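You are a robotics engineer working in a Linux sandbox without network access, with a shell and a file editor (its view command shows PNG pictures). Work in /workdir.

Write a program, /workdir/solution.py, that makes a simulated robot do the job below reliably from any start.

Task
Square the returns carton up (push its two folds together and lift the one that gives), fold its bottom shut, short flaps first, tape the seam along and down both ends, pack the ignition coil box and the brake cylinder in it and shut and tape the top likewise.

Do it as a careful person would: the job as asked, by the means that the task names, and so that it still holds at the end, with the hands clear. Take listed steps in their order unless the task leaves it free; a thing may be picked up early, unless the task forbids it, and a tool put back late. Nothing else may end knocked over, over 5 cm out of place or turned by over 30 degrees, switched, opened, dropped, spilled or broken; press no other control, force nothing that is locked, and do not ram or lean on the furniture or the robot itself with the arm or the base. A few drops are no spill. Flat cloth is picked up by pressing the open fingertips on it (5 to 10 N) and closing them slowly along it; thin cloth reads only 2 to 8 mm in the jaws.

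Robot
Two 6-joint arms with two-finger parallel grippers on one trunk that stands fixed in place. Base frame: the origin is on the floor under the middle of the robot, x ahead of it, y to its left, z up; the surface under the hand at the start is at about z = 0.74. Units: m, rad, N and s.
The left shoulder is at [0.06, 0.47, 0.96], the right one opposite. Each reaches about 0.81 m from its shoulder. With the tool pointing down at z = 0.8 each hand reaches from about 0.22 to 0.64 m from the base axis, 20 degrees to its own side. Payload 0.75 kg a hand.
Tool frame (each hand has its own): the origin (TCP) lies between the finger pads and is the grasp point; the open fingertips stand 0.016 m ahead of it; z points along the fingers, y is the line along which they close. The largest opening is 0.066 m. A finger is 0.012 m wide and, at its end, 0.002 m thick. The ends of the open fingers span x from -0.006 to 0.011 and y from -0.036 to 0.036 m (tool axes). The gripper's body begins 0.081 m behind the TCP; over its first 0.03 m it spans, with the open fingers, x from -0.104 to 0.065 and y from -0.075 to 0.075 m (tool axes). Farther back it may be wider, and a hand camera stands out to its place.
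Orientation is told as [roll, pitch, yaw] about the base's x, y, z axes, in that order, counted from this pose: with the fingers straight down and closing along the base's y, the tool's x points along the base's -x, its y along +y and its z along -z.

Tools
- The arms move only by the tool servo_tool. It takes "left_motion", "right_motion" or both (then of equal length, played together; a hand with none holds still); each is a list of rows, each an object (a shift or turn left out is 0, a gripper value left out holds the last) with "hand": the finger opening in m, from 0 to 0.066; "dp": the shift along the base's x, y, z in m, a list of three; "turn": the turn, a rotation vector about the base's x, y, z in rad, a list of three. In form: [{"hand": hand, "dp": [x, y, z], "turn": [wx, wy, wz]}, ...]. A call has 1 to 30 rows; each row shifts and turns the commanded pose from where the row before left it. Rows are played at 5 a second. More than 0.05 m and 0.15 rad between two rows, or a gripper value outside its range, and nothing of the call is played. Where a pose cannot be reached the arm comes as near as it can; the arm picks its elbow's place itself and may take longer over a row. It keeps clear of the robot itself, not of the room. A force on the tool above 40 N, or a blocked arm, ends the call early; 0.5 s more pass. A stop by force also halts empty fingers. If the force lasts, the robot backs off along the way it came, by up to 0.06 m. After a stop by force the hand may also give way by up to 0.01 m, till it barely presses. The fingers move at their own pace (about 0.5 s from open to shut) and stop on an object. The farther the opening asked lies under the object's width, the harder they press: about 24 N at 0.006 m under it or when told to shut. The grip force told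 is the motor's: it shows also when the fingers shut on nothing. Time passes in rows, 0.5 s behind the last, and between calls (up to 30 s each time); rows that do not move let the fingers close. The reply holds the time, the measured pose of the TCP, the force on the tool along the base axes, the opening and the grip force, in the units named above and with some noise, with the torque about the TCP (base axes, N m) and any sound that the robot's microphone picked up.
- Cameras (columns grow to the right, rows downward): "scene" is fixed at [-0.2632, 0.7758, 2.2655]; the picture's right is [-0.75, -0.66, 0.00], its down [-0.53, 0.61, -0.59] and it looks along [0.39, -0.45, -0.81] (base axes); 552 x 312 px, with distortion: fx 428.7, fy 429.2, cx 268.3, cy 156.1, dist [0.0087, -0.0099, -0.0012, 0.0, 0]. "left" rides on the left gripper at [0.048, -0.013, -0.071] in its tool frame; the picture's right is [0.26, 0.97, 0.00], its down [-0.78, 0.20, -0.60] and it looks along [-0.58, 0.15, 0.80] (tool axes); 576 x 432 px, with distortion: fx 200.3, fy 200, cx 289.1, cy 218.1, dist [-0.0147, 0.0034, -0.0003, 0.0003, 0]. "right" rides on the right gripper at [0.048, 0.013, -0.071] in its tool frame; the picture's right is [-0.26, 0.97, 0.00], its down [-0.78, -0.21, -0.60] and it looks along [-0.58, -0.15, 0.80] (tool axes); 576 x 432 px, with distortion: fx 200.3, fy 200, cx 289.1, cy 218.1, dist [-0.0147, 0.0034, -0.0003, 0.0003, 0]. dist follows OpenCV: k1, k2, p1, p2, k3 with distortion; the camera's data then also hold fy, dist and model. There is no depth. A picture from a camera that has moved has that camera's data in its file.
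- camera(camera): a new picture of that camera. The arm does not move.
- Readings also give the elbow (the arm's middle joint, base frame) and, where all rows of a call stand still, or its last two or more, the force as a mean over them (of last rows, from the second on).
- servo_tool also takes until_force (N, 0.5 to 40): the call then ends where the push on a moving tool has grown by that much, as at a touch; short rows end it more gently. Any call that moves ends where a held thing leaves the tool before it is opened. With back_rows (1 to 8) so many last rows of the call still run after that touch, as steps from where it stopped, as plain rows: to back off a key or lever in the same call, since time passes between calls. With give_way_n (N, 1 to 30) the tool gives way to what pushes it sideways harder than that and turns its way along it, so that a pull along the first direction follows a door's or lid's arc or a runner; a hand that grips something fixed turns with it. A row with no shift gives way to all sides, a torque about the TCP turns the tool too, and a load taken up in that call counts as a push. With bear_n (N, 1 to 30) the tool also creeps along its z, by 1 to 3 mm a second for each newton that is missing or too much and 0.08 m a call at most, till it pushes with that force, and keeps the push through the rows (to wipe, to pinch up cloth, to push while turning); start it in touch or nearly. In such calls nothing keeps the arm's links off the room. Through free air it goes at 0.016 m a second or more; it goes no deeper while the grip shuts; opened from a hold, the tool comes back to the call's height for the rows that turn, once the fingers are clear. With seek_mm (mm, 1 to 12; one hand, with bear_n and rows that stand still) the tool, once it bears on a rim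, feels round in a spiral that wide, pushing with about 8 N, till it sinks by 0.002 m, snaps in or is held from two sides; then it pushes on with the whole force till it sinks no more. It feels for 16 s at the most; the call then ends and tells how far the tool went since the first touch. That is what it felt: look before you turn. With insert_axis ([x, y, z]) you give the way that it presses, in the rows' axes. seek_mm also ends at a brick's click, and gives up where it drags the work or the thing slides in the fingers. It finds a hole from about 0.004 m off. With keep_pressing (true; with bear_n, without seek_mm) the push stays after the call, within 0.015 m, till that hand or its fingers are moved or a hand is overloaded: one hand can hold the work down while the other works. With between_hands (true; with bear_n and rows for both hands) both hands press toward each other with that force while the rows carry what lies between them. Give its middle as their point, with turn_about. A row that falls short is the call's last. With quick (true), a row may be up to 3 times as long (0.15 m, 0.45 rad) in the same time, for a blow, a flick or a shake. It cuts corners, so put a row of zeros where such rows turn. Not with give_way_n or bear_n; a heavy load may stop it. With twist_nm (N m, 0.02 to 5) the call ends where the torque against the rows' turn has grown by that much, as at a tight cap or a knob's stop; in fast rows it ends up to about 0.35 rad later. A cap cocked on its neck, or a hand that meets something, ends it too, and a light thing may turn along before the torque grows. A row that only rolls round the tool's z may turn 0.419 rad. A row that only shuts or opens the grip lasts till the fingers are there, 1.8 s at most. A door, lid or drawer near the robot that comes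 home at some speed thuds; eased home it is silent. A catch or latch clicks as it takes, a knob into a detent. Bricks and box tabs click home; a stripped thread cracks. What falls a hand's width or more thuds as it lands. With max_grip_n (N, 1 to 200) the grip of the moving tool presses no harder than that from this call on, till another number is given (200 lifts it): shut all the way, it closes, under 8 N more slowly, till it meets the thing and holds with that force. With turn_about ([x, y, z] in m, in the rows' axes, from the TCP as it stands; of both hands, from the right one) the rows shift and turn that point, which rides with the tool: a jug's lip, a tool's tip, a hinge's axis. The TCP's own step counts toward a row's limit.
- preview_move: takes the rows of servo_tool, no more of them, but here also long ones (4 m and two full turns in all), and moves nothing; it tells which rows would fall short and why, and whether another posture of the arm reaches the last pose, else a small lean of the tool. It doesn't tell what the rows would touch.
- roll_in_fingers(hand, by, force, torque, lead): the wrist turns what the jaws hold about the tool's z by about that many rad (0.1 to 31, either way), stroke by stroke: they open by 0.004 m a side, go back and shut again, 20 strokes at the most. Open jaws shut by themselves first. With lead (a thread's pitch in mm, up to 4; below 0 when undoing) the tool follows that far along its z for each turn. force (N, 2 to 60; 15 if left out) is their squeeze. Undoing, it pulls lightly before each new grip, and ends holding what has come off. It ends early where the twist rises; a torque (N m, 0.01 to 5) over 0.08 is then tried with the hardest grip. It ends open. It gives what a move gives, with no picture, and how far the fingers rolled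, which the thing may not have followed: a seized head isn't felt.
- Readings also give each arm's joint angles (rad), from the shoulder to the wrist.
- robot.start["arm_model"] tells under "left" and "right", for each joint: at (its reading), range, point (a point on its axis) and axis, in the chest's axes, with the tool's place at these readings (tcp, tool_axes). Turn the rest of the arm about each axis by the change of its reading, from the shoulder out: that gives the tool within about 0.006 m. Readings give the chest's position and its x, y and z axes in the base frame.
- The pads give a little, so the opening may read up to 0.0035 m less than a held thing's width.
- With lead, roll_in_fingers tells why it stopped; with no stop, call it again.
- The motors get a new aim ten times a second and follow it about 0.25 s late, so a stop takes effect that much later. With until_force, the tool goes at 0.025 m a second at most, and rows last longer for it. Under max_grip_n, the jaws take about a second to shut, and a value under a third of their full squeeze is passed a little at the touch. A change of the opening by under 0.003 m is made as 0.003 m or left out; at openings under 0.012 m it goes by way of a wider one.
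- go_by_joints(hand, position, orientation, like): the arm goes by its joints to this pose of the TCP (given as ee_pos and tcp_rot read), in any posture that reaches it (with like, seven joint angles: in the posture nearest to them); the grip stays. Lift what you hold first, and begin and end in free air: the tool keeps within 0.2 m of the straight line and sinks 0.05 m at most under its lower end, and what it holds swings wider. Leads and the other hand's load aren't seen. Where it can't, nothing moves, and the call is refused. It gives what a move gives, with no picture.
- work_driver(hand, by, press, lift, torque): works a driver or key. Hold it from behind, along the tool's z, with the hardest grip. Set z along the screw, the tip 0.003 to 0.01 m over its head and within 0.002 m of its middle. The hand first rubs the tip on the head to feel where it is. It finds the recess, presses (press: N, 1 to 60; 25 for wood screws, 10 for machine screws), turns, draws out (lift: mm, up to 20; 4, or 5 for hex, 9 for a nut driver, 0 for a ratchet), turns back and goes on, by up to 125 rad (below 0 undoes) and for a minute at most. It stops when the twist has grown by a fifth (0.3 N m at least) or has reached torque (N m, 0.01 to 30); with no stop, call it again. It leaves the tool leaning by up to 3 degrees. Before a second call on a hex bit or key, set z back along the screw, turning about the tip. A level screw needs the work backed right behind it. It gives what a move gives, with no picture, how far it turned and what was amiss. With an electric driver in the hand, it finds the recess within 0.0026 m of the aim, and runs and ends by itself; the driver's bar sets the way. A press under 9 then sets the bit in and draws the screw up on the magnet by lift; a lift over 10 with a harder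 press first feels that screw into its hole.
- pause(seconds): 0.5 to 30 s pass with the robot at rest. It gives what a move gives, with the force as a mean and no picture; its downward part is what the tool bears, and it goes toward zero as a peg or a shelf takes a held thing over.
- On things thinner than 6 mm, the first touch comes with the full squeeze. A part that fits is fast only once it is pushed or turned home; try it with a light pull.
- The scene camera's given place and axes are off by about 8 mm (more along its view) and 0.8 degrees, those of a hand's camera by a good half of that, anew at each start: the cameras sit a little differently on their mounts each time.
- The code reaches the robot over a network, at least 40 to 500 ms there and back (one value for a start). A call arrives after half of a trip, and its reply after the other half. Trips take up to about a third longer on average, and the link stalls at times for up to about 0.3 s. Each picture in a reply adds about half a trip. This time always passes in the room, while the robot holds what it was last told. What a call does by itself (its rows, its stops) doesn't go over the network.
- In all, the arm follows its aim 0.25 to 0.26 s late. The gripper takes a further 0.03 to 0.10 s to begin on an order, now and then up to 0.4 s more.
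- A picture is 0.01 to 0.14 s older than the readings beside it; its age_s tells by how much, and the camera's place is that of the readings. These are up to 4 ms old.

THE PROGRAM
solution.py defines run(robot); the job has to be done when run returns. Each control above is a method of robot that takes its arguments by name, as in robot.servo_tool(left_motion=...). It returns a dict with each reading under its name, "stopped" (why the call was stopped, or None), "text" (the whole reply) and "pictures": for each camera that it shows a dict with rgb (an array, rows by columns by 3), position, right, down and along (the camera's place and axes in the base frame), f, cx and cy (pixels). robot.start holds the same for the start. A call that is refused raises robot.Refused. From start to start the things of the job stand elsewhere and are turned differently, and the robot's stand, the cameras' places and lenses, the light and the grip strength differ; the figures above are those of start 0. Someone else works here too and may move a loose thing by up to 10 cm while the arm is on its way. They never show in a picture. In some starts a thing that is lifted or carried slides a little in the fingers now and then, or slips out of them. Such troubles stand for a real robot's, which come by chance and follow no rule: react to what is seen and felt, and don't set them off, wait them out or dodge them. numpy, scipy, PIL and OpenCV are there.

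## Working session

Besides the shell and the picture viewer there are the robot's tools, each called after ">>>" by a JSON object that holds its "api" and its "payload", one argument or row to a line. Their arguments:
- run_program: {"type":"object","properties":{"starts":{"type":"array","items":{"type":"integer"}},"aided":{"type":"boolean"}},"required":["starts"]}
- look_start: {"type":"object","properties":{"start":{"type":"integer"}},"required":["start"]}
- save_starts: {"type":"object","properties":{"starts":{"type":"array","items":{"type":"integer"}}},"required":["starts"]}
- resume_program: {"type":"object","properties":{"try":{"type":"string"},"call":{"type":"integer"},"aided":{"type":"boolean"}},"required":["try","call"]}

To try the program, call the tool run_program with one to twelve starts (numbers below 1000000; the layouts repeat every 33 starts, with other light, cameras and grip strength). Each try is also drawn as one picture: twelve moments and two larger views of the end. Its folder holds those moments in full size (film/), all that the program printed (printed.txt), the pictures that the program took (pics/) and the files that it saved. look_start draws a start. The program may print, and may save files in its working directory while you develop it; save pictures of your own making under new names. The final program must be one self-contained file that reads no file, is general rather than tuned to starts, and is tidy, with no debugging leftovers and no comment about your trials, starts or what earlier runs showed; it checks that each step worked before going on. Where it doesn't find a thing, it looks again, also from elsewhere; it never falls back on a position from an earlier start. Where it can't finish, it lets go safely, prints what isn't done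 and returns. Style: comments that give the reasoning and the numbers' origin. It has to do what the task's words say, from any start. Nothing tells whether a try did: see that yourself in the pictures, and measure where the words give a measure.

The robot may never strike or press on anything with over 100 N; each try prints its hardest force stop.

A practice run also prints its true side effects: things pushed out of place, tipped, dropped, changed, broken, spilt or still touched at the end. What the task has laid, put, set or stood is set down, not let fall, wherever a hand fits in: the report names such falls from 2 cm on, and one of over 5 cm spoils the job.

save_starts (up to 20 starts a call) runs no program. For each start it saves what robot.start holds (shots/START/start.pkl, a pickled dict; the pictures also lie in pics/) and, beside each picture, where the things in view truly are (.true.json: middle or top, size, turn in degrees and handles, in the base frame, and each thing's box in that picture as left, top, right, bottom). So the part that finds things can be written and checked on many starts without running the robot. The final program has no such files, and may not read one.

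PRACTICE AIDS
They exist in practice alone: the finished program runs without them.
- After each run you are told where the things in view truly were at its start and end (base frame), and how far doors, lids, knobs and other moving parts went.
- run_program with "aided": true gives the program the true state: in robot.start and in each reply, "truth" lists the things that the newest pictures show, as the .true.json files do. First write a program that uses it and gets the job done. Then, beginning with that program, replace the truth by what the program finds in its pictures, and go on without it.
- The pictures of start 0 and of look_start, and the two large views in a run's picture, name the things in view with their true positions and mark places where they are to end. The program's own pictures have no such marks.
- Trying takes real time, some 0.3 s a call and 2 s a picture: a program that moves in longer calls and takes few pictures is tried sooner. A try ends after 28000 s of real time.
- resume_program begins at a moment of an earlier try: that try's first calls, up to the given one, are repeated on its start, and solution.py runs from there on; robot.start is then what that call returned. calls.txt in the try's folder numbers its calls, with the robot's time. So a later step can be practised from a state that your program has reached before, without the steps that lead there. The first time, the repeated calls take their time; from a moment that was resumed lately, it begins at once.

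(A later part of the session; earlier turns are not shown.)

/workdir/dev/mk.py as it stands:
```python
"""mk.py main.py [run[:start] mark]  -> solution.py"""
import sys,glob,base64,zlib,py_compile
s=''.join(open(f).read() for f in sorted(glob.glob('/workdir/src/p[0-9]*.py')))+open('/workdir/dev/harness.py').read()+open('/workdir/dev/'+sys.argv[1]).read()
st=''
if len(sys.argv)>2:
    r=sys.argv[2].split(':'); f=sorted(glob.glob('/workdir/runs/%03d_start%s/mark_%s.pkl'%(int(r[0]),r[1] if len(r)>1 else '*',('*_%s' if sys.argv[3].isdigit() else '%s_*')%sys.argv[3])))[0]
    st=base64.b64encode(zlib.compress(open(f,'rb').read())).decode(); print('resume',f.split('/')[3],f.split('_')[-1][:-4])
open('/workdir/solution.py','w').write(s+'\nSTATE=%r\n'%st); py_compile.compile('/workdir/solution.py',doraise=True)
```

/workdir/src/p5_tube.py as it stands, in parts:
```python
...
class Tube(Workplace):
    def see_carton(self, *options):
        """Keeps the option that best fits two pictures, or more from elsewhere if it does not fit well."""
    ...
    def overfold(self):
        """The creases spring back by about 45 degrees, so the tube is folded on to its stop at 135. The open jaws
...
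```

```bash
cd /workdir/dev; cat r.py w.py v.py; awk '/===== 5/,/===== 6/' ../runs/089_start0/log.txt | cut -c1-230 | head -90
```

```text
# r.py run start from to : compact roll log
import sys,re
out=''
for l in open('/workdir/runs/%03d_start%s/log.txt'%(int(sys.argv[1]),sys.argv[2])):
    m=re.match(r'#(\d+) t\d+ roll (.*) R\(.*?\) (e\S+) (F\S+) w',l)
    if m: n=int(m[1]); on=int(sys.argv[3])<=n<=int(sys.argv[4]); out+=('\n#%d %s %s %s %s'%(n,m[2],m[3],m[4],snd) if on else ''); snd=''; last=on; continue
    m=re.match(r"  NOTE #\d+ \['heard: (.*?)'",l)
    if m: snd=m[1].replace('rip, ','r').replace('rip','r'); continue
    if 'see_grasp' in l or 'model' in l: snd=''; last=False
    m=re.match(r'   gun  pivot (\S+) swing (\S+) at (\S+) w(\S+) \| roller (\S+) th (\S+)',l)
    if m and last: out+=' | p%s s%s w%s roller %s th%s'%(m[1],m[2],m[4],m[5],m[6])
print(out)
import glob,pickle,sys
fs=sorted(glob.glob('/workdir/runs/%03d_start%s/view*.pkl'%(int(sys.argv[1]),sys.argv[2])),key=lambda f:int(f.split('view')[-1][:-4])); last=None
for f in fs:
    b=[x for x in pickle.load(open(f,'rb'))['by'] if x not in('look','<listcomp>','picture')][-1]
    print(('\n'+b+':' if b!=last and b==sys.argv[3] else ''),end=''); last=b
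    if b==sys.argv[3]: print(' '+f.split('view')[-1][:-4],end='')
# v.py run start cols scale by|from-to ... : sheet of dumped views
from env import *
run,st,cols,sc=int(sys.argv[1]),int(sys.argv[2]),int(sys.argv[3]),float(sys.argv[4]); ims=[]
for f in sorted(glob.glob('/workdir/runs/%03d_start%d/view*.pkl'%(run,st)),key=lambda f:int(f.split('view')[-1][:-4])):
    n=int(f.split('view')[-1][:-4])
    if any(int(a.split('-')[0])<=n<=int(a.split('-')[-1]) for a in sys.argv[5:]):
        v=loadview(f); im=cv2.resize(v.rgb[:int(v.size[1]*.62),:,::-1],None,fx=sc,fy=sc,interpolation=cv2.INTER_AREA if sc<1 else cv2.INTER_CUBIC); cv2.putText(im,'%d %s'%(n,getattr(v,'hand','')),(3,14),0,.5,(0,255,255)); ims.append(im)
sheet(ims,cols)
===== 5 shutting and taping the bottom
- seal #220 t446
- crease_flaps #220 t446
  see_carton 0.87 147 [47, 125, 125]
   model  c(340,1,876) y1.5 W92.7 [ 1  0  1  0  1  0 -2 -1] | true c(338,-2,876) y1.2 W87.4 b:l0,r0,f0,b0 t:l0,r0,f1,b1
   fold 15 [6. 6.] [0.003 0.003]
   fold 45 [7.4 7. ] [0. 0.]
   fold 75 [7.5 7.1] [-0.002 -0.003]
   fold 105 [6.6 6. ] [-0.005 -0.004]
   fold 130 [4.7 4.4] [-0.002 -0.002]
   fold 145 [4.1 3.7] [0.002 0.002]
   fold 156 [4.8 4.7] [0.001 0.002]
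  see_carton 0.82 144 [112]
   model  c(339,1,874) y1.7 W92.7 [ 1  0  2  0 -2 91 -1 93] | true c(336,-1,876) y0.9 W87.8 b:l95,r94,f-1,b-1 t:l0,r0,f2,b0
   fold 10 [6. 6.] [-0.001  0.008]
   fold 18 [5.7 9.1] [0.003 0.004]
   fold 26 [ 6.8 10.5] [0.004 0.004]
   fold 34 [ 8.4 12. ] [0.006 0.003]
   fold 42 [10.8 13.3] [ 0.002 -0.002]
   fold 52 [11.4 12.7] [-0.002 -0.005]
   fold 64 [10.5 10.6] [-0.005 -0.005]
   fold 77 [8.7 8.7] [-0.004 -0.002]
   fold 90 [7.3 8. ] [0.002 0.001]
- crease_flaps #262 t549
  see_carton 0.93 143 [109, 133, 133]
   model  c(342,-1,873) y-5.5 W92.9 [ 1  0  1  0 52 90 52 92] | true c(340,-5,876) y-5.9 W87.7 b:l95,r94,f53,b53 t:l0,r0,f0,b2
- place_for_taping #268 t567
  see_carton 0.95 142 [134]
   model  c(342,-1,872) y-5.6 W92.7 [ 1  0  0  0 52 91 52 92] | true c(340,-5,876) y-5.9 W87.7 b:l95,r94,f53,b53 t:l0,r0,f0,b2
- place_for_taping #287 t608
  see_carton 0.92 141 [128]
   model  c(320,-209,874) y6.0 W89.0 [ 1  0  1  0 52 90 52 91] | true c(317,-214,876) y5.6 W89.9 b:l95,r93,f53,b53 t:l0,f0,b1
- lay_strip #294 t631
  find tape gun [ 0.4804 -0.6393  0.1534] 0.39
  find tape gun [ 0.4787 -0.6393 -0.2417] 0.65
  still there tape gun 0.86 4023
  see_grasp [ 52.6  -0.1 -23.4   1.9] 0.62
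   gun  pivot 49.8 swing -0.1 at -1,3,-16 w21.8 | roller -20,-84,119 th 73 lat 7
  see_carton 0.88 113 [60, 97, 95]
   model  c(319,-212,875) y6.5 W90.9 [ 1  0  1  0 53 91 54 93] | true c(317,-214,876) y5.6 W89.9 b:l95,r93,f53,b53 t:l0,f0,b1
#332 t710 roll -0.075 0.03 72 0 0 0 R(309,-331,1189) e0,-1,0 F4,4,2 w22 c(318,-214,876) y5.6 W89.8 b:l95,r93,f90,b90 t:l0,r0,f0,b2
   gun  pivot 52.8 swing -0.7 at -6,2,-16 w21.8 | roller -8,-80,23 th 73 lat 0
  NOTE #333 ['heard: rip']
#333 t712 roll -0.075 0.014 72 0 -9 0 R(308,-334,1180) e-1,-4,7 F1,1,14 w22 c(318,-214,876) y5.6 W89.8 b:l95,r94,f90,b90 t:l0,r0,f0,b2
   gun  pivot 53.8 swing -0.6 at -5,2,-16 w21.8 | roller -9,-78,15 th 72 lat -0
  NOTE #334 ['heard: rip']
#334 t714 roll -0.12 0.014 72 -2 -9 3 R(312,-375,1176) e-2,-1,3 F1,4,10 w22 c(318,-214,876) y5.6 W89.8 b:l95,r95,f91,b91 t:l0,r0,f0,b2
   gun  pivot 52.8 swing 3.7 at -5,3,-16 w22.4 | roller -8,-105,15 th 68 lat -1
#335 t716 roll -0.137 0.01 72 0 0 0 R(315,-393,1174) e-1,-1,4 F1,1,-1 w22 c(318,-214,876) y5.6 W89.8 b:l95,r95,f91,b91 t:l0,r0,f0,b2
   gun  pivot 53.6 swing -0.8 at -6,2,-15 w21.8 | roller -9,-140,8 th 73 lat 0
  NOTE #336 ['heard: snap']
#336 t718 roll -0.136 -0.012 72 3 0 0 R(315,-393,1150) e-1,-2,2 F4,-3,3 w22 c(318,-214,876) y5.6 W89.8 b:l95,r95,f91,b91 t:l0,r0,f0,b2
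   gun  pivot 53.4 swing -2.1 at -6,1,-15 w21.8 | roller -10,-147,-17 th 74 lat 0
- lay_strip #339 t723
  see_grasp [ 57.4  -4.9 -27.2  -0.5] 0.66
   gun  pivot 54.1 swing -1.7 at -6,2,-17 w21.8 | roller -12,-82,113 th 74 lat 1
  see_carton 0.84 113 [92, 92, 92]
   model  c(320,-210,876) y6.2 W92.6 [ 1  0  0  0 54 91 54 93] | true l(306,-93,876) W89.8 b:l95,f90,b90 t:l0,f0,b2
#353 t753 roll -0.075 0.03 72 0 0 0 R(306,-329,1194) e0,0,0 F3,3,0 w22 l(308,-95,876) W89.8 b:l95,f90,b90 t:l0,f-1,b2
   gun  pivot 53.5 swing -1.9 at -6,2,-16 w21.8 | roller 6,-84,29 th 74 lat -4
  NOTE #354 ['heard: rip']
#354 t754 roll -0.075 0.014 72 0 -9 0 R(304,-333,1180) e-2,-3,2 F0,0,9 w22 l(308,-95,876) W89.8 b:l95,f90,b90 t:l0,f-1,b2
   gun  pivot 54.1 swing -1.5 at -6,2,-16 w21.8 | roller 3,-85,15 th 73 lat -4
  NOTE #355 ['heard: rip']
#355 t757 roll -0.12 0.014 72 -2 -9 3 R(309,-376,1178) e-1,-2,0 F0,3,8 w22 l(308,-95,876) W89.8 b:l95,f90,b90 t:l0,f-1,b2
   gun  pivot 53.2 swing 1.0 at -5,2,-16 w21.8 | roller 5,-123,15 th 72 lat -5
#356 t758 roll -0.137 0.01 72 0 0 0 R(312,-392,1173) e0,-1,-2 F3,2,0 w22 l(308,-95,876) W89.8 b:l95,f90,b90 t:l0,f-1,b2
   gun  pivot 53.9 swing -0.7 at -5,2,-16 w21.8 | roller 2,-144,8 th 73 lat -3
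#357 t760 roll -0.136 -0.012 72 3 0 0 R(312,-391,1155) e0,-1,3 F4,0,2 w22 l(308,-95,876) W89.8 b:l95,f90,b90 t:l0,f-1,b2
   gun  pivot 54.0 swing -2.1 at -6,1,-15 w22.1 | roller 5,-149,-11 th 75 lat -4
  NOTE #358 ['heard: snap']
#358 t761 roll -0.136 -0.02 72 3 -3 0 R(312,-391,1144) e0,-1,-1 F2,-2,-1 w22 l(308,-95,876) W89.8 b:l95,f90,b90 t:l0,f-1,b2
   gun  pivot 54.3 swing -3.2 at -7,1,-15 w22.1 | roller 2,-154,-24 th 76 lat -3
- lay_strip #361 t767
  see_grasp [ 57.2  -3.6 -25.9  -2. ] 0.67
   gun  pivot 54.5 swing -3.0 at -6,2,-17 w22.1 | roller 2,-88,119 th 75 lat -3
  see_carton 0.81 125 [81, 95, 95]
   model  c(322,-214,877) y6.3 W92.1 [ 0  0  0  0 90 91 88 93] | true l(308,-95,876) W89.9 b:l95,f90,b90 t:l0,f-1,b2
#375 t802 roll 0.138 -0.04 95 -3 0 2 R(277,-26,1119) e2,0,-2 F2,14,-2 w22 l(307,-95,876) W89.9 b:l95,f90,b90 t:l0,f0,b2
   gun  pivot 54.9 swing 0.4 at -6,1,-19 w21.8 | roller 4,133,-43 th 96 lat -2
#376 t803 roll 0.136 -0.04 95 -6 0 8 R(275,-29,1120) e-1,-1,-2 F-1,-7,-8 w24 l(306,-95,876) W89.9 b:l95,f90,b90 t:l0,f0,b1
   gun  pivot 55.1 swing 7.1 at -8,3,-20 w23.5 | roller 2,136,-46 th 94 lat -2
#377 t804 roll 0.136 -0.04 95 -7.5 0 9 R(275,-29,1119) e-1,-1,-3 F0,-6,-7 w24 l(306,-95,876) W89.9 b:l95,f90,b90 t:l0,f0,b1
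   gun  pivot 55.7 swing 7.7 at -8,3,-20 w23.8 | roller -1,134,-46 th 94 lat -2
  NOTE #378 ['heard: rip']
#378 t805 roll 0.136 -0.04 95 -9 0 10 R(275,-31,1119) e0,-3,-2 F-1,-6,-8 w24 l(306,-95,876) W89.8 b:l95,f90,b90 t:l0,f0,b1
   gun  pivot 56.4 swing 8.7 at -8,2,-21 w24.1 | roller -3,133,-47 th 94 lat -1
#379 t806 roll 0.136 -0.022 94 -9 2 10 R(279,-35,1138) e3,-3,-2 F0,4,-10 w25 l(306,-95,876) W89.8 b:l95,f90,b90 t:l0,f0,b1
   gun  pivot 58.2 swing 10.7 at -8,4,-20 w24.8 | roller -8,134,-30 th 92 lat 1
#380 t808 roll 0.136 -0.005 92 -9 2 10 R(280,-44,1158) e3,-4,-1 F-1,7,-6 w25 l(306,-95,876) W89.8 b:l95,f90,b90 t:l0,f0,b1
```

```bash
cd /workdir/dev; awk '/===== 5/,0' ../runs/089_start0/log.txt | tail -n +90 | grep -vE '^   gun |^#[0-9]+ t[0-9]+ roll|heard' | cut -c1-200 | head -90; python3 r.py 89 0 375 470 | cut -c1-130
```

```text
- return_gun #403 t858
- return_gun #414 t894
  find tape gun [ 0.4999 -0.6399 -0.3695] 0.38
  find tape gun [ 0.4985 -0.6401 -0.6257] 0.62
- seal #423 t912
  see_carton 0.92 133 [70, 120, 122]
   model  c(321,-214,875) y6.1 W91.4 [ 0  0  1  0 87 91 91 93] | true c(318,-217,876) y5.9 W89.8 b:l95,r94,f90,b90 t:l0,f1,b0
  tape ........................ .... ....
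  tape ........................ .... ....
  tape ........................ .... ....
  tape ........................ .... ....
  tape ######.................. .... ....
  tape ######.................. .... ....
  tape ######.................. .... ....
  tape ######.................. .... ....
- place_for_taping #455 t1000
  see_carton 0.91 132 [119]
   model  c(321,-214,874) y6.2 W91.2 [ 0  0  1  0 86 91 91 93] | true c(318,-217,876) y5.9 W89.8 b:l95,r94,f90,b90 t:l0,f1,b0
- lay_strip #461 t1016
  find tape gun [ 0.4999 -0.6397 -0.1517] 0.41
  still there tape gun 0.89 3878
  see_grasp [ 62.8   1.3 -25.7   1. ] 0.69
  see_carton 0.83 118 [91, 94, 79]
   model  c(319,-213,876) y6.5 W92.3 [ 0  0  1  0 88 91 89 93] | true l(305,-95,876) W89.8 b:l95,f90,b90 t:l0,f1,b0
!! TROUBLE lay_strip the tape does not stick
  NOTE #499 ['left hand out of reach, approached as far as the arm can: row 3 (row 3: the arm would meet the other arm; short by 0.009 m and 0.0 rad)']
  NOTE #500 ['left hand out of reach, approached as far as the arm can: row 1 (row 1: the arm would meet the other arm; short by 0.022 m and 0.0 rad)']
  NOTE #501 ['left hand out of reach, approached as far as the arm can: row 1 (row 1: the arm would meet the other arm; short by 0.021 m and 0.0 rad)']
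- lay_strip #502 t1104
  see_grasp [ 65.2  -1.6 -27.5   1.8] 0.71
  see_carton 0.87 122 [83, 104, 93]
   model  c(318,-276,877) y-0.2 W91.1 [ 0  0  1  0 87 91 86 93] | true l(317,-155,876) W89.8 b:l95,f90,b90 t:l0,f1,b1
!! TROUBLE lay_strip the left hand cannot reach [ 0.25 -0.22  0.98]
- lay_strip #516 t1135
  see_grasp [ 67.1  -1.2 -29.    1.7] 0.73
- lay_strip #529 t1165
  see_grasp [ 40.2  -8.9 -25.7   1.8] 0.46
- lay_strip #541 t1187
  see_grasp [ 50.7  -7.2 -27.2   1.6] 0.68
- lay_strip #553 t1209
  see_grasp [ 50.9 -11.7 -28.4   1.1] 0.69
- lay_strip #565 t1232
  see_grasp [ 53.1 -14.8 -28.5   1.1] 0.71
!! TROUBLE seal the left hand cannot reach [ 0.25 -0.22  0.98]
- seal #583 t1268
- return_gun #583 t1268
- return_gun #591 t1296
  find tape gun [ 0.5009 -0.6398 -1.3804] 0.38
  find tape gun [ 0.4995 -0.6402 -1.7723] 0.63
  see_carton 0.88 128 [72, 110, 94]
   model  c(320,-275,875) y-0.3 W91.1 [ 0  1  1  0 88 91 90 93] | true c(316,-276,876) y-0.7 W89.8 b:l95,r94,f90,b90 t:l0,r0,f1,b1
  tape ....:................... .... ....
  tape ....:................... .... ....
  tape ....::.................. .... ....
  tape ....::.................. .... ....
  tape ######.................. .... ....
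  tape ######.................. .... ....
  tape ######.................. .... ....
  tape ######.................. .... ....
- place_for_taping #633 t1411
  see_carton 0.83 124 [98]
   model  c(320,-275,875) y-0.2 W91.1 [ 0  1  1  0 88 91 91 93] | true c(316,-276,876) y-0.7 W89.8 b:l95,r94,f90,b90 t:l0,r0,f1,b1
- place_for_taping #654 t1457
  see_carton 0.89 142 [125]
   model  c(321,-208,875) y5.6 W88.9 [ 0  1  1  0 88 91 90 93] | true c(318,-213,876) y5.2 W89.8 b:l95,r94,f90,b90 t:l0,f1,b1
- lay_strip #661 t1480
  find tape gun [ 0.501  -0.6395 -1.442 ] 0.42
  still there tape gun 0.87 3968
  see_grasp [ 34.8  -5.2 -15.5   0.6] 0.41
  see_carton 0.85 123 [86, 102, 102]
   model  c(320,-211,876) y5.7 W91.5 [ 0  1  1  0 90 91 88 93] | true l(307,-91,876) W89.8 b:l95,f90,b90 t:l0,f1,b1
- return_gun #720 t1606
- return_gun #729 t1640
  find tape gun [ 0.484  -0.6403  0.3877] 0.41
- seal #734 t1651
  see_carton 0.81 148 [98, 112, 114]
   model  c(321,-212,875) y5.7 W90.8 [ 0  3  1  0 86 91 90 93] | true c(318,-213,876) y5.2 W89.8 b:l95,r94,f90,b90 t:l0,r0,f1,b1
  tape .....:################## #### ....
  tape .....:################## #### ####
  tape ....:################### #### ####
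  tape ....:################### #### ####
  tape ######################## #### ####
===== 6 turning it upright
- stand_up #757 t1714
  see_carton 0.92 130 [107, 119, 99]
   model  c(322,-211,793) y5.7 W90.4 [90 90 90 90  3  2 -1  1] | true c(318,-213,876) y5.2 W89.8 b:l95,r94,f90,b90 t:l0,f1,b1
===== 7 spreading the top flaps
- spread_flaps #763 t1730
  see_carton 0.87 100 [13, 85, 70]
   model  c(322,-211,792) y5.9 W91.2 [90 90 90 90  3  3 -1 -1] | true c(318,-213,876) y5.2 W89.8 b:l95,r94,f90,b90 t:l0,f1,b1

#375 0.138 -0.04 95 -3 0 2 e2,0,-2 F2,14,-2  | p54.9 s0.4 w21.8 roller 4,133,-43 th96
#376 0.136 -0.04 95 -6 0 8 e-1,-1,-2 F-1,-7,-8  | p55.1 s7.1 w23.5 roller 2,136,-46 th94
#377 0.136 -0.04 95 -7.5 0 9 e-1,-1,-3 F0,-6,-7  | p55.7 s7.7 w23.8 roller -1,134,-46 th94
#378 0.136 -0.04 95 -9 0 10 e0,-3,-2 F-1,-6,-8 r | p56.4 s8.7 w24.1 roller -3,133,-47 th94
#379 0.136 -0.022 94 -9 2 10 e3,-3,-2 F0,4,-10  | p58.2 s10.7 w24.8 roller -8,134,-30 th92
#380 0.136 -0.005 92 -9 2 10 e3,-4,-1 F-1,7,-6  | p59.6 s11.3 w24.8 roller -11,135,-12 th90
#381 0.136 -0.002 88 -3 2 2 e2,-1,1 F1,13,-1  | p60.1 s3.0 w22.4 roller -15,136,-8 th87
#382 0.133 0.01 85 -3 0 2 e1,1,-1 F2,13,1  | p60.7 s3.2 w22.1 roller -19,135,2 th84
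#383 0.122 0.017 80 -3 -2 2 e-1,1,-1 F0,10,1  | p60.1 s2.6 w22.1 roller -19,125,9 th79
#384 0.1 0.014 76 -3 -9 4 e-2,3,-2 F1,9,7  | p59.5 s7.7 w23.5 roller -18,125,9 th70
#385 0.03 0.014 70 -3 -9 5 e1,-1,-3 F1,5,6  | p61.7 s12.7 w25.5 roller -26,64,14 th61
#386 -0.04 0.014 62 -3 -9 6 e1,-2,-4 F2,3,5 snap | p62.4 s12.7 w25.5 roller -29,-13,14 th54
#387 -0.09 0.014 48 -3 -8 6 e0,-3,-4 F0,2,3  | p62.9 s11.3 w24.8 roller -33,-73,15 th43
#388 -0.119 0.014 38 -3 -6 7 e0,-2,-2 F0,1,1  | p62.3 s10.6 w24.5 roller -32,-108,15 th34
#389 -0.12 0.015 37 -2 -1 1 e1,0,1 F2,0,2  | p63.5 s2.9 w22.4 roller -36,-109,15 th35
#390 -0.136 0.018 36 -1 0 0 e1,0,0 F-1,5,-6  | p63.4 s-0.3 w21.8 roller -35,-135,6 th37
#391 -0.146 0.006 35 0 0 0 e1,2,0 F1,0,-1  | p63.9 s-0.9 w21.8 roller -39,-146,-8 th37
#392 -0.143 -0.011 35 0 0 0 e0,2,-1 F0,-1,-1  | p64.1 s-1.3 w21.8 roller -40,-143,-26 th38
#393 -0.137 -0.011 35 5 0 0 e0,3,-1 F2,-7,-2  | p63.8 s-3.1 w22.1 roller -40,-141,-33 th40
#394 -0.137 -0.011 35 8 0 -3 e-1,5,0 F2,-2,-1  | p63.9 s-6.5 w23.1 roller -42,-142,-36 th41
#395 -0.137 -0.011 35 10 0 -6 e0,7,-1 F2,-3,-1  | p64.5 s-10.4 w24.5 roller -43,-143,-38 th42
#396 -0.137 -0.03 35 10 -3 -6 e-1,7,-1 F0,-3,0  | p66.3 s-12.3 w25.2 roller -53,-143,-58 th42
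#397 -0.137 -0.05 35 10 -3 -6 e-2,8,-2 F0,-3,0  | p66.7 s-12.4 w25.2 roller -55,-144,-81 th43
#398 -0.137 -0.05 48 9 0 -6 e-1,3,2 F-1,-6,-5  | p68.8 s-13.0 w25.2 roller -55,-160,-74 th57
#399 -0.137 -0.05 55 9 0 -6 e0,1,5 F0,-8,-3  | p70.3 s-13.7 w25.5 roller -57,-169,-69 th65
#400 -0.137 -0.05 62 9 0 -6 e1,0,8 F1,-9,0  | p71.0 s-14.8 w25.8 roller -55,-177,-62 th73
```

```bash
cd /workdir/dev; for d in ../runs/08[6-9]_*; do echo $(basename $d); grep -A1 -E "see_grasp" $d/log.txt | grep -vE '^--' | paste - - | sed 's/see_grasp//; s/ *gun *//; s/| roller.*//' | cut -c1-120| head -12; done; python3 r.py 89 1 300 620 | cut -c1-125 | tail -32
```

```text
086_start0
   [ 45.6  -1.8 -14.3  -0.2] 0.56	pivot 44.9 swing -0.1 at 0,1,-11 w21.8 
   [ 45.8  -0.5 -13.    0.2] 0.58	pivot 46.1 swing 0.0 at 0,1,-12 w21.8 
   [ 55.3  -4.2 -22.1   0.3] 0.71	pivot 55.0 swing 0.1 at -3,1,-19 w21.8 
   [ 48.3  -3.7 -14.2   0.4] 0.61	pivot 47.8 swing -0.0 at -1,1,-11 w21.8 
087_start1
087_start2
087_start3
   [ 54.7  -5.1 -19.3   0.6] 0.67	pivot 54.6 swing 0.2 at -4,-1,-14 w21.8 
   [ 54.3  -4.3 -19.3  -1.7] 0.62	pivot 54.2 swing -1.9 at -4,0,-14 w21.8 
   [ 45.9  -4.9 -14.3   0.4] 0.55	pivot 45.9 swing -0.3 at -4,-1,-10 w21.8 
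087_start4
   [ 35.8  -2.1 -10.1   0.2] 0.73	pivot 34.5 swing 0.3 at -3,-4,-4 w21.8 
   [37.1 -1.3 -9.5  0.4] 0.7	pivot 36.3 swing 0.5 at -3,-3,-4 w21.8 
   [ 57.9   1.4 -15.1   0.8] 0.65	pivot 55.8 swing 0.6 at -3,-3,-9 w21.8 
   [ 58.7   1.4 -15.4   1.1] 0.63	pivot 56.2 swing 0.8 at -1,-3,-8 w21.8 
088_start4
089_start0
   [ 52.6  -0.1 -23.4   1.9] 0.62	pivot 49.8 swing -0.1 at -1,3,-16 w21.8 
   [ 57.4  -4.9 -27.2  -0.5] 0.66	pivot 54.1 swing -1.7 at -6,2,-17 w21.8 
   [ 57.2  -3.6 -25.9  -2. ] 0.67	pivot 54.5 swing -3.0 at -6,2,-17 w22.1 
   [ 62.8   1.3 -25.7   1. ] 0.69	pivot 62.1 swing -0.0 at 4,3,-23 w21.8 
   [ 65.2  -1.6 -27.5   1.8] 0.71	pivot 65.3 swing -0.2 at 0,3,-23 w21.8 
   [ 67.1  -1.2 -29.    1.7] 0.73	pivot 65.8 swing -0.3 at 0,3,-23 w21.8 
   [ 40.2  -8.9 -25.7   1.8] 0.46	pivot 36.9 swing -0.5 at -6,3,-18 w21.8 
   [ 50.7  -7.2 -27.2   1.6] 0.68	pivot 47.8 swing 0.2 at -7,3,-20 w21.8 
   [ 50.9 -11.7 -28.4   1.1] 0.69	pivot 47.6 swing -0.0 at -14,4,-19 w21.8 
   [ 53.1 -14.8 -28.5   1.1] 0.71	pivot 50.6 swing -0.1 at -15,3,-21 w21.8 
   [ 34.8  -5.2 -15.5   0.6] 0.41	pivot 33.6 swing -0.4 at -4,3,-13 w21.8 
089_start1
   [ 53.    5.9 -20.8  -0.8] 0.62	pivot 49.2 swing 0.4 at 1,1,-20 w22.0 
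   [ 52.5   5.9 -21.7  -2.4] 0.63	pivot 47.7 swing -1.7 at -1,1,-19 w22.0 
   [ 55.1  -0.5 -13.3  -0. ] 0.62	pivot 50.3 swing -0.1 at -5,1,-11 w22.0 
   [ 51.9   4.  -24.5  -0.7] 0.6	pivot 47.9 swing -0.2 at -1,1,-23 w22.0 
089_start2
089_start3
089_start4
#460 -0.137 -0.011 35 5 0 0 e-1,3,-1 F1,-6,-3  | p55.7 s-2.3 w22.0 roller -10,-136,-32 th39
#461 -0.137 -0.011 35 8 0 -3 e-1,5,-1 F0,-3,-1  | p56.2 s-6.4 w23.0 roller -11,-137,-35 th40
#462 -0.137 -0.011 35 10 0 -6 e-1,6,-1 F3,-3,-2  | p57.1 s-9.5 w24.5 roller -14,-138,-37 th41
#463 -0.137 -0.03 35 10 -3 -6 e-2,5,-4 F-2,-4,0 snap | p58.1 s-10.8 w24.5 roller -20,-140,-58 th41
#464 -0.137 -0.05 35 10 -3 -6 e-1,5,-3 F-2,-4,1  | p58.8 s-10.9 w24.5 roller -23,-140,-79 th41
#465 -0.137 -0.05 48 9 0 -6 e0,3,0 F1,-5,-6  | p58.7 s-10.6 w24.5 roller -16,-146,-73 th54
#466 -0.137 -0.05 55 9 0 -6 e1,-1,3 F1,-7,-4  | p58.6 s-10.8 w24.5 roller -12,-155,-69 th61
#467 -0.137 -0.05 62 9 0 -6 e3,-2,7 F-1,-9,0  | p59.1 s-11.5 w24.8 roller -8,-165,-63 th70
#576 0.138 -0.04 95 -3 0 2 e1,-1,0 F2,14,-2  | p47.9 s1.3 w22.0 roller 16,138,-43 th95
#577 0.136 -0.04 95 -6 0 8 e-1,-3,0 F0,-8,-8 r | p48.6 s7.9 w23.8 roller 12,138,-46 th93
#578 0.136 -0.022 94 -6 2 8 e1,-1,0 F0,6,-8  | p49.3 s7.9 w23.8 roller 12,138,-28 th93
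#579 0.136 -0.005 92 -6 2 8 e1,0,-2 F-1,6,-9  | p49.1 s7.6 w23.8 roller 12,136,-10 th92
#580 0.136 -0.002 88 -3 2 2 e3,-1,1 F1,13,0  | p50.8 s3.1 w22.0 roller 10,138,-8 th87
#581 0.133 0.01 85 -3 0 2 e2,-1,0 F1,12,1  | p50.2 s2.9 w22.0 roller 10,136,3 th84
#582 0.122 0.017 80 -3 -2 2 e0,1,-1 F0,11,1  | p50.2 s2.4 w22.0 roller 7,126,11 th79
#583 0.1 0.014 76 -3 -9 4 e-3,3,-5 F1,10,5 r | p49.6 s8.7 w24.1 roller 5,130,8 th69
#584 0.03 0.014 70 -3 -9 5 e2,-2,0 F0,6,7 rr | p50.7 s9.6 w24.5 roller 7,50,14 th64
#585 -0.04 0.014 62 -3 -9 6 e2,-2,-1 F1,2,7 rrr | p51.2 s9.6 w24.5 roller 6,-24,14 th57
#586 -0.09 0.014 48 -3 -8 6 e3,-4,-2 F0,0,3 rrr | p50.0 s9.6 w24.5 roller 11,-80,15 th44
#587 -0.119 0.014 38 -3 -6 7 e2,-3,-1 F0,1,3 r | p50.3 s8.8 w24.1 roller 9,-114,14 th36
#588 -0.12 0.015 37 -2 -1 1 e3,-2,1 F0,0,2  | p50.9 s2.4 w22.0 roller 8,-115,14 th36
#589 -0.136 0.018 36 -1 0 0 e3,-2,0 F-1,4,-7  | p51.2 s-0.7 w22.0 roller 6,-138,7 th38
#590 -0.146 0.006 35 0 0 0 e1,-1,-1 F1,0,-1  | p51.2 s-0.7 w22.0 roller 3,-147,-7 th37
#591 -0.143 -0.011 35 0 0 0 e1,0,-1 F-1,-2,0  | p50.7 s-0.6 w22.0 roller 5,-142,-23 th37
#592 -0.137 -0.011 35 5 0 0 e0,3,-1 F2,-7,-3  | p51.4 s-1.9 w22.0 roller 1,-136,-25 th38
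#593 -0.137 -0.011 35 8 0 -3 e0,4,0 F0,-2,-1  | p50.4 s-5.3 w23.0 roller 3,-136,-27 th38
#594 -0.137 -0.011 35 10 0 -6 e-1,6,-1 F2,-2,-2  | p50.9 s-8.2 w24.1 roller 1,-135,-28 th39
#595 -0.137 -0.03 35 10 -3 -6 e0,5,-4 F0,-4,0 r | p51.0 s-8.9 w24.1 roller -1,-136,-48 th38
#596 -0.137 -0.05 35 10 -3 -6 e-1,4,-3 F0,-4,0  | p51.7 s-8.8 w24.1 roller -3,-136,-68 th38
#597 -0.137 -0.05 48 9 0 -6 e-1,5,-1 F1,-4,-7  | p51.4 s-9.5 w24.5 roller -1,-138,-64 th51
#598 -0.137 -0.05 55 9 0 -6 e2,2,2 F0,-7,-4  | p52.6 s-8.7 w24.5 roller 3,-144,-60 th59
#599 -0.137 -0.05 62 9 0 -6 e3,-1,4 F0,-8,-3  | p52.9 s-10.1 w24.5 roller 3,-153,-58 th67
```

```bash
cd /workdir/dev; awk '/===== 1/,0' ../runs/089_start2/log.txt | cut -c1-200 | head -48; awk '/===== 3/,0' ../runs/089_start3/log.txt | cut -c1-200 | head -24; sed -n '150,172p' ../runs/089_start2/calls.txt | cut -c1-100
```

```text
===== 1 making room beside the carton
- clear_table #65 t152
  find ignition coil box [  0.4963   0.1598 -40.9299] 0.73
  plan ignition coil box [  0.4963   0.1598 -40.9299] (array([ 0.48,  0.26, 90.  ]), np.float64(0.019), array([ 0.,  0., -1.]))
  still there ignition coil box 0.93 1623
- clear_table #90 t198
  find ignition coil box [ 0.4799  0.2643 89.0885] 0.75
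===== 2 making room beside the carton
- clear_table #95 t207
  find brake cylinder [  0.6234   0.2114 -34.8536] 0.8
===== 3 squaring the carton
- square_up #100 t218
  see_carton 0.9 95 [84]
   model  c(333,-228,746) y18.3 W1.5 [ 0  0  1  0  0  0 -1  0] | true l(299,-115,749) W2 b:l0,f0,b0 t:l0,f0,b0
- square_up #118 t257
  see_carton 0.89 106 [-9, 93]
   model  c(354,-183,747) y0.5 W1.7 [ 0  0  0  1  0  0 -1 -1] | true l(357,-64,749) W2 b:l0,f0,b0 t:l0,f0,b0
- square_up #148 t324
  see_carton 0.95 108 [-85, 102]
   model  c(359,-172,782) y-0.7 W26.5 [0 0 1 1 0 0 0 0] | true l(364,-53,783) W26.5 b:l0,r0,f0,b0 t:l0,r0,f0,b0
  NOTE #165 ['stopped in row 3 (right hand): the held thing left the tool'] w 0,66
- square_up #172 t390
  see_carton 0.92 99 [-81, 90]
   model  c(365,41,786) y-1.8 W29.3 [0 0 1 1 0 0 0 1] | true c(369,39,786) y-1.4 W29.6 b:l0,r0,f0,b0 t:l1,r0,f1,b0
  NOTE #192 ['heard: thud']
- square_up #195 t455
  see_carton 0.85 105 [87]
   model  c(367,134,806) y-3.8 W47.3 [0 0 1 0 0 0 0 2] | true c(373,130,806) y-3.8 W47.5 b:l0,r0,f0,b0 t:l1,r0,f1,b0
!! TROUBLE square_up the right hand cannot reach [0.37 0.15 0.9 ]
- square_up #220 t512
  see_carton 0.88 97 [-67, -49, 84]
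   model  c(374,177,807) y-2.2 W47.7 [ 0  0  2 -1  0  1  1  3] | true c(379,174,806) y-1.9 W47.5 b:l0,r0,f0,b0 t:l1,r0,f1,b0
!! TROUBLE square_up a hand met nothing where it should have touched
- square_up #240 t552
  see_carton 0.82 98 [76]
   model  c(373,179,806) y-1.7 W47.0 [ 0  0  2 -1  0  0  1  3] | true c(379,174,806) y-1.9 W47.5 b:l0,r0,f0,b0 t:l1,r0,f1,b0
!! TROUBLE square_up a hand met nothing where it should have touched
- square_up #260 t595
  see_carton 0.78 96 [-77, 69]
   model  c(373,178,806) y-1.9 W47.3 [0 0 2 0 0 0 1 3] | true c(379,174,806) y-1.9 W47.5 b:l0,r0,f0,b0 t:l1,r0,f1,b0
!! TROUBLE square_up a hand met nothing where it should have touched
- square_up #280 t638
  see_carton 0.84 104 [84]
   model  c(373,179,806) y-1.7 W47.0 [ 0  0  2 -1  0 -1  1  3] | true c(379,174,806) y-1.9 W47.5 b:l0,r0,f0,b0 t:l1,r0,f1,b0
!! TROUBLE square_up a hand met nothing where it should have touched
- square_up #300 t681
  see_carton 0.79 96 [70]
   model  c(373,179,806) y-1.7 W47.0 [-1  0  2 -1  0 -1  1  3] | true c(379,174,806) y-1.9 W47.5 b:l0,r0,f0,b0 t:l1,r0,f1,b0
===== 3 squaring the carton
- square_up #102 t192
  see_carton 0.9 139 [123]
   model  c(364,-250,747) y-4.2 W2.1 [0 0 0 0 0 0 0 0] | true l(368,-130,749) W2 b:l0,f0,b0 t:l0,f0,b0
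- square_up #120 t228
  see_carton 0.91 138 [-54, 125]
   model  c(344,-178,747) y-1.1 W2.0 [0 0 0 0 0 0 0 0] | true l(342,-57,749) W2 b:l0,f0,b0 t:l0,f0,b0
- square_up #151 t288
  see_carton 0.92 146 [134]
   model  c(350,-171,782) y-1.6 W26.2 [0 0 1 0 0 0 0 0] | true l(348,-50,783) W26.1 b:l0,r0,f0,b0 t:l0,r0,f0,b0
- square_up #174 t348
  see_carton 0.88 127 [7, 109]
   model  c(350,-102,829) y-1.1 W90.9 [0 0 1 0 0 1 0 1] | true c(344,-101,829) y-1.2 W91 b:l0,r0,f0,b0 t:l0,r0,b0
===== 4 standing it bottom up
- stand_up #180 t363
  see_carton 0.91 130 [117, 101]
   model  c(350,-101,829) y-1.1 W90.8 [0 0 1 0 0 0 0 1] | true c(344,-101,829) y-1.2 W91 b:l0,r0,f0,b0 t:l0,r0,b0
- stand_up #199 t410
  see_carton 0.48 61 [-4]
  see_carton 0.23 63 [-148, -280, -236]
  see_carton 0.18 76 [-280]
!! TROUBLE stand_up the carton is not found
- stand_up #217 t476
  see_carton 0.47 60 [-7]
150 327.5 s camera
151 331.5 s servo_tool
152 331.8 s camera
153 337.6 s servo_tool
154 341.0 s servo_tool
155 345.3 s servo_tool
156 347.4 s servo_tool
157 348.5 s servo_tool
158 349.6 s servo_tool
159 350.6 s servo_tool
160 352.1 s servo_tool
161 355.2 s servo_tool
162 357.3 s servo_tool
163 362.3 s servo_tool
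164 365.2 s servo_tool
165 367.1 s servo_tool
166 368.1 s servo_tool
167 370.1 s servo_tool
168 375.2 s servo_tool
169 381.1 s servo_tool
170 385.7 s servo_tool
171 388.2 s servo_tool
172 390.1 s servo_tool
```

View /workdir/runs/089_start3/film.png

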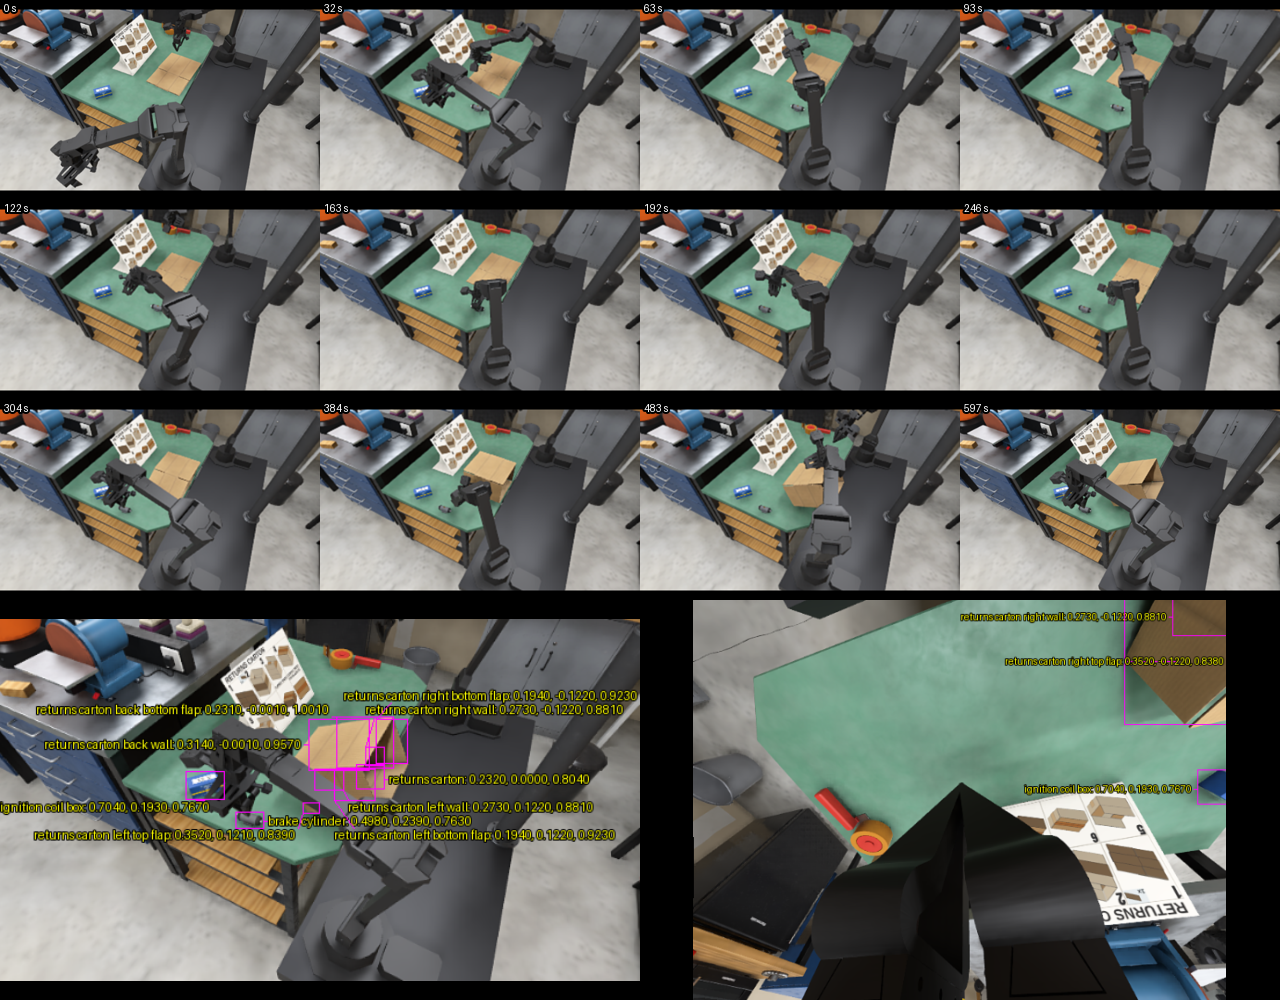

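```bash
cd /workdir/runs; for d in 089_*; do echo $d $(ls -l --time-style=+%H:%M $d | awk '{print $6}' | sort | sed -n '2p;$p' | tr '\n' ' ') $(grep -c camera $d/calls.txt) $(wc -l < $d/calls.txt); done; du -sh /workdir/runs; df -h /workdir | tail -1; cd ../dev; cat > m7.py <<'E'
def main(s):
    s.keep=0; s.loud=True; s.see_carton(); s.overfold(); s.see_carton()
E
python3 mk.py m7.py 89:2 148
```

```text
089_start0 00:00 19:10 160 811
089_start1 00:00 19:44 515 1851
089_start2 00:00 18:51 61 360
089_start3 00:00 18:50 65 253
089_start4 00:00 19:12 357 1057
2.2G	/workdir/runs
/dev/vda        252G  3.9G   78G   5% /
resume 089_start2 148
```

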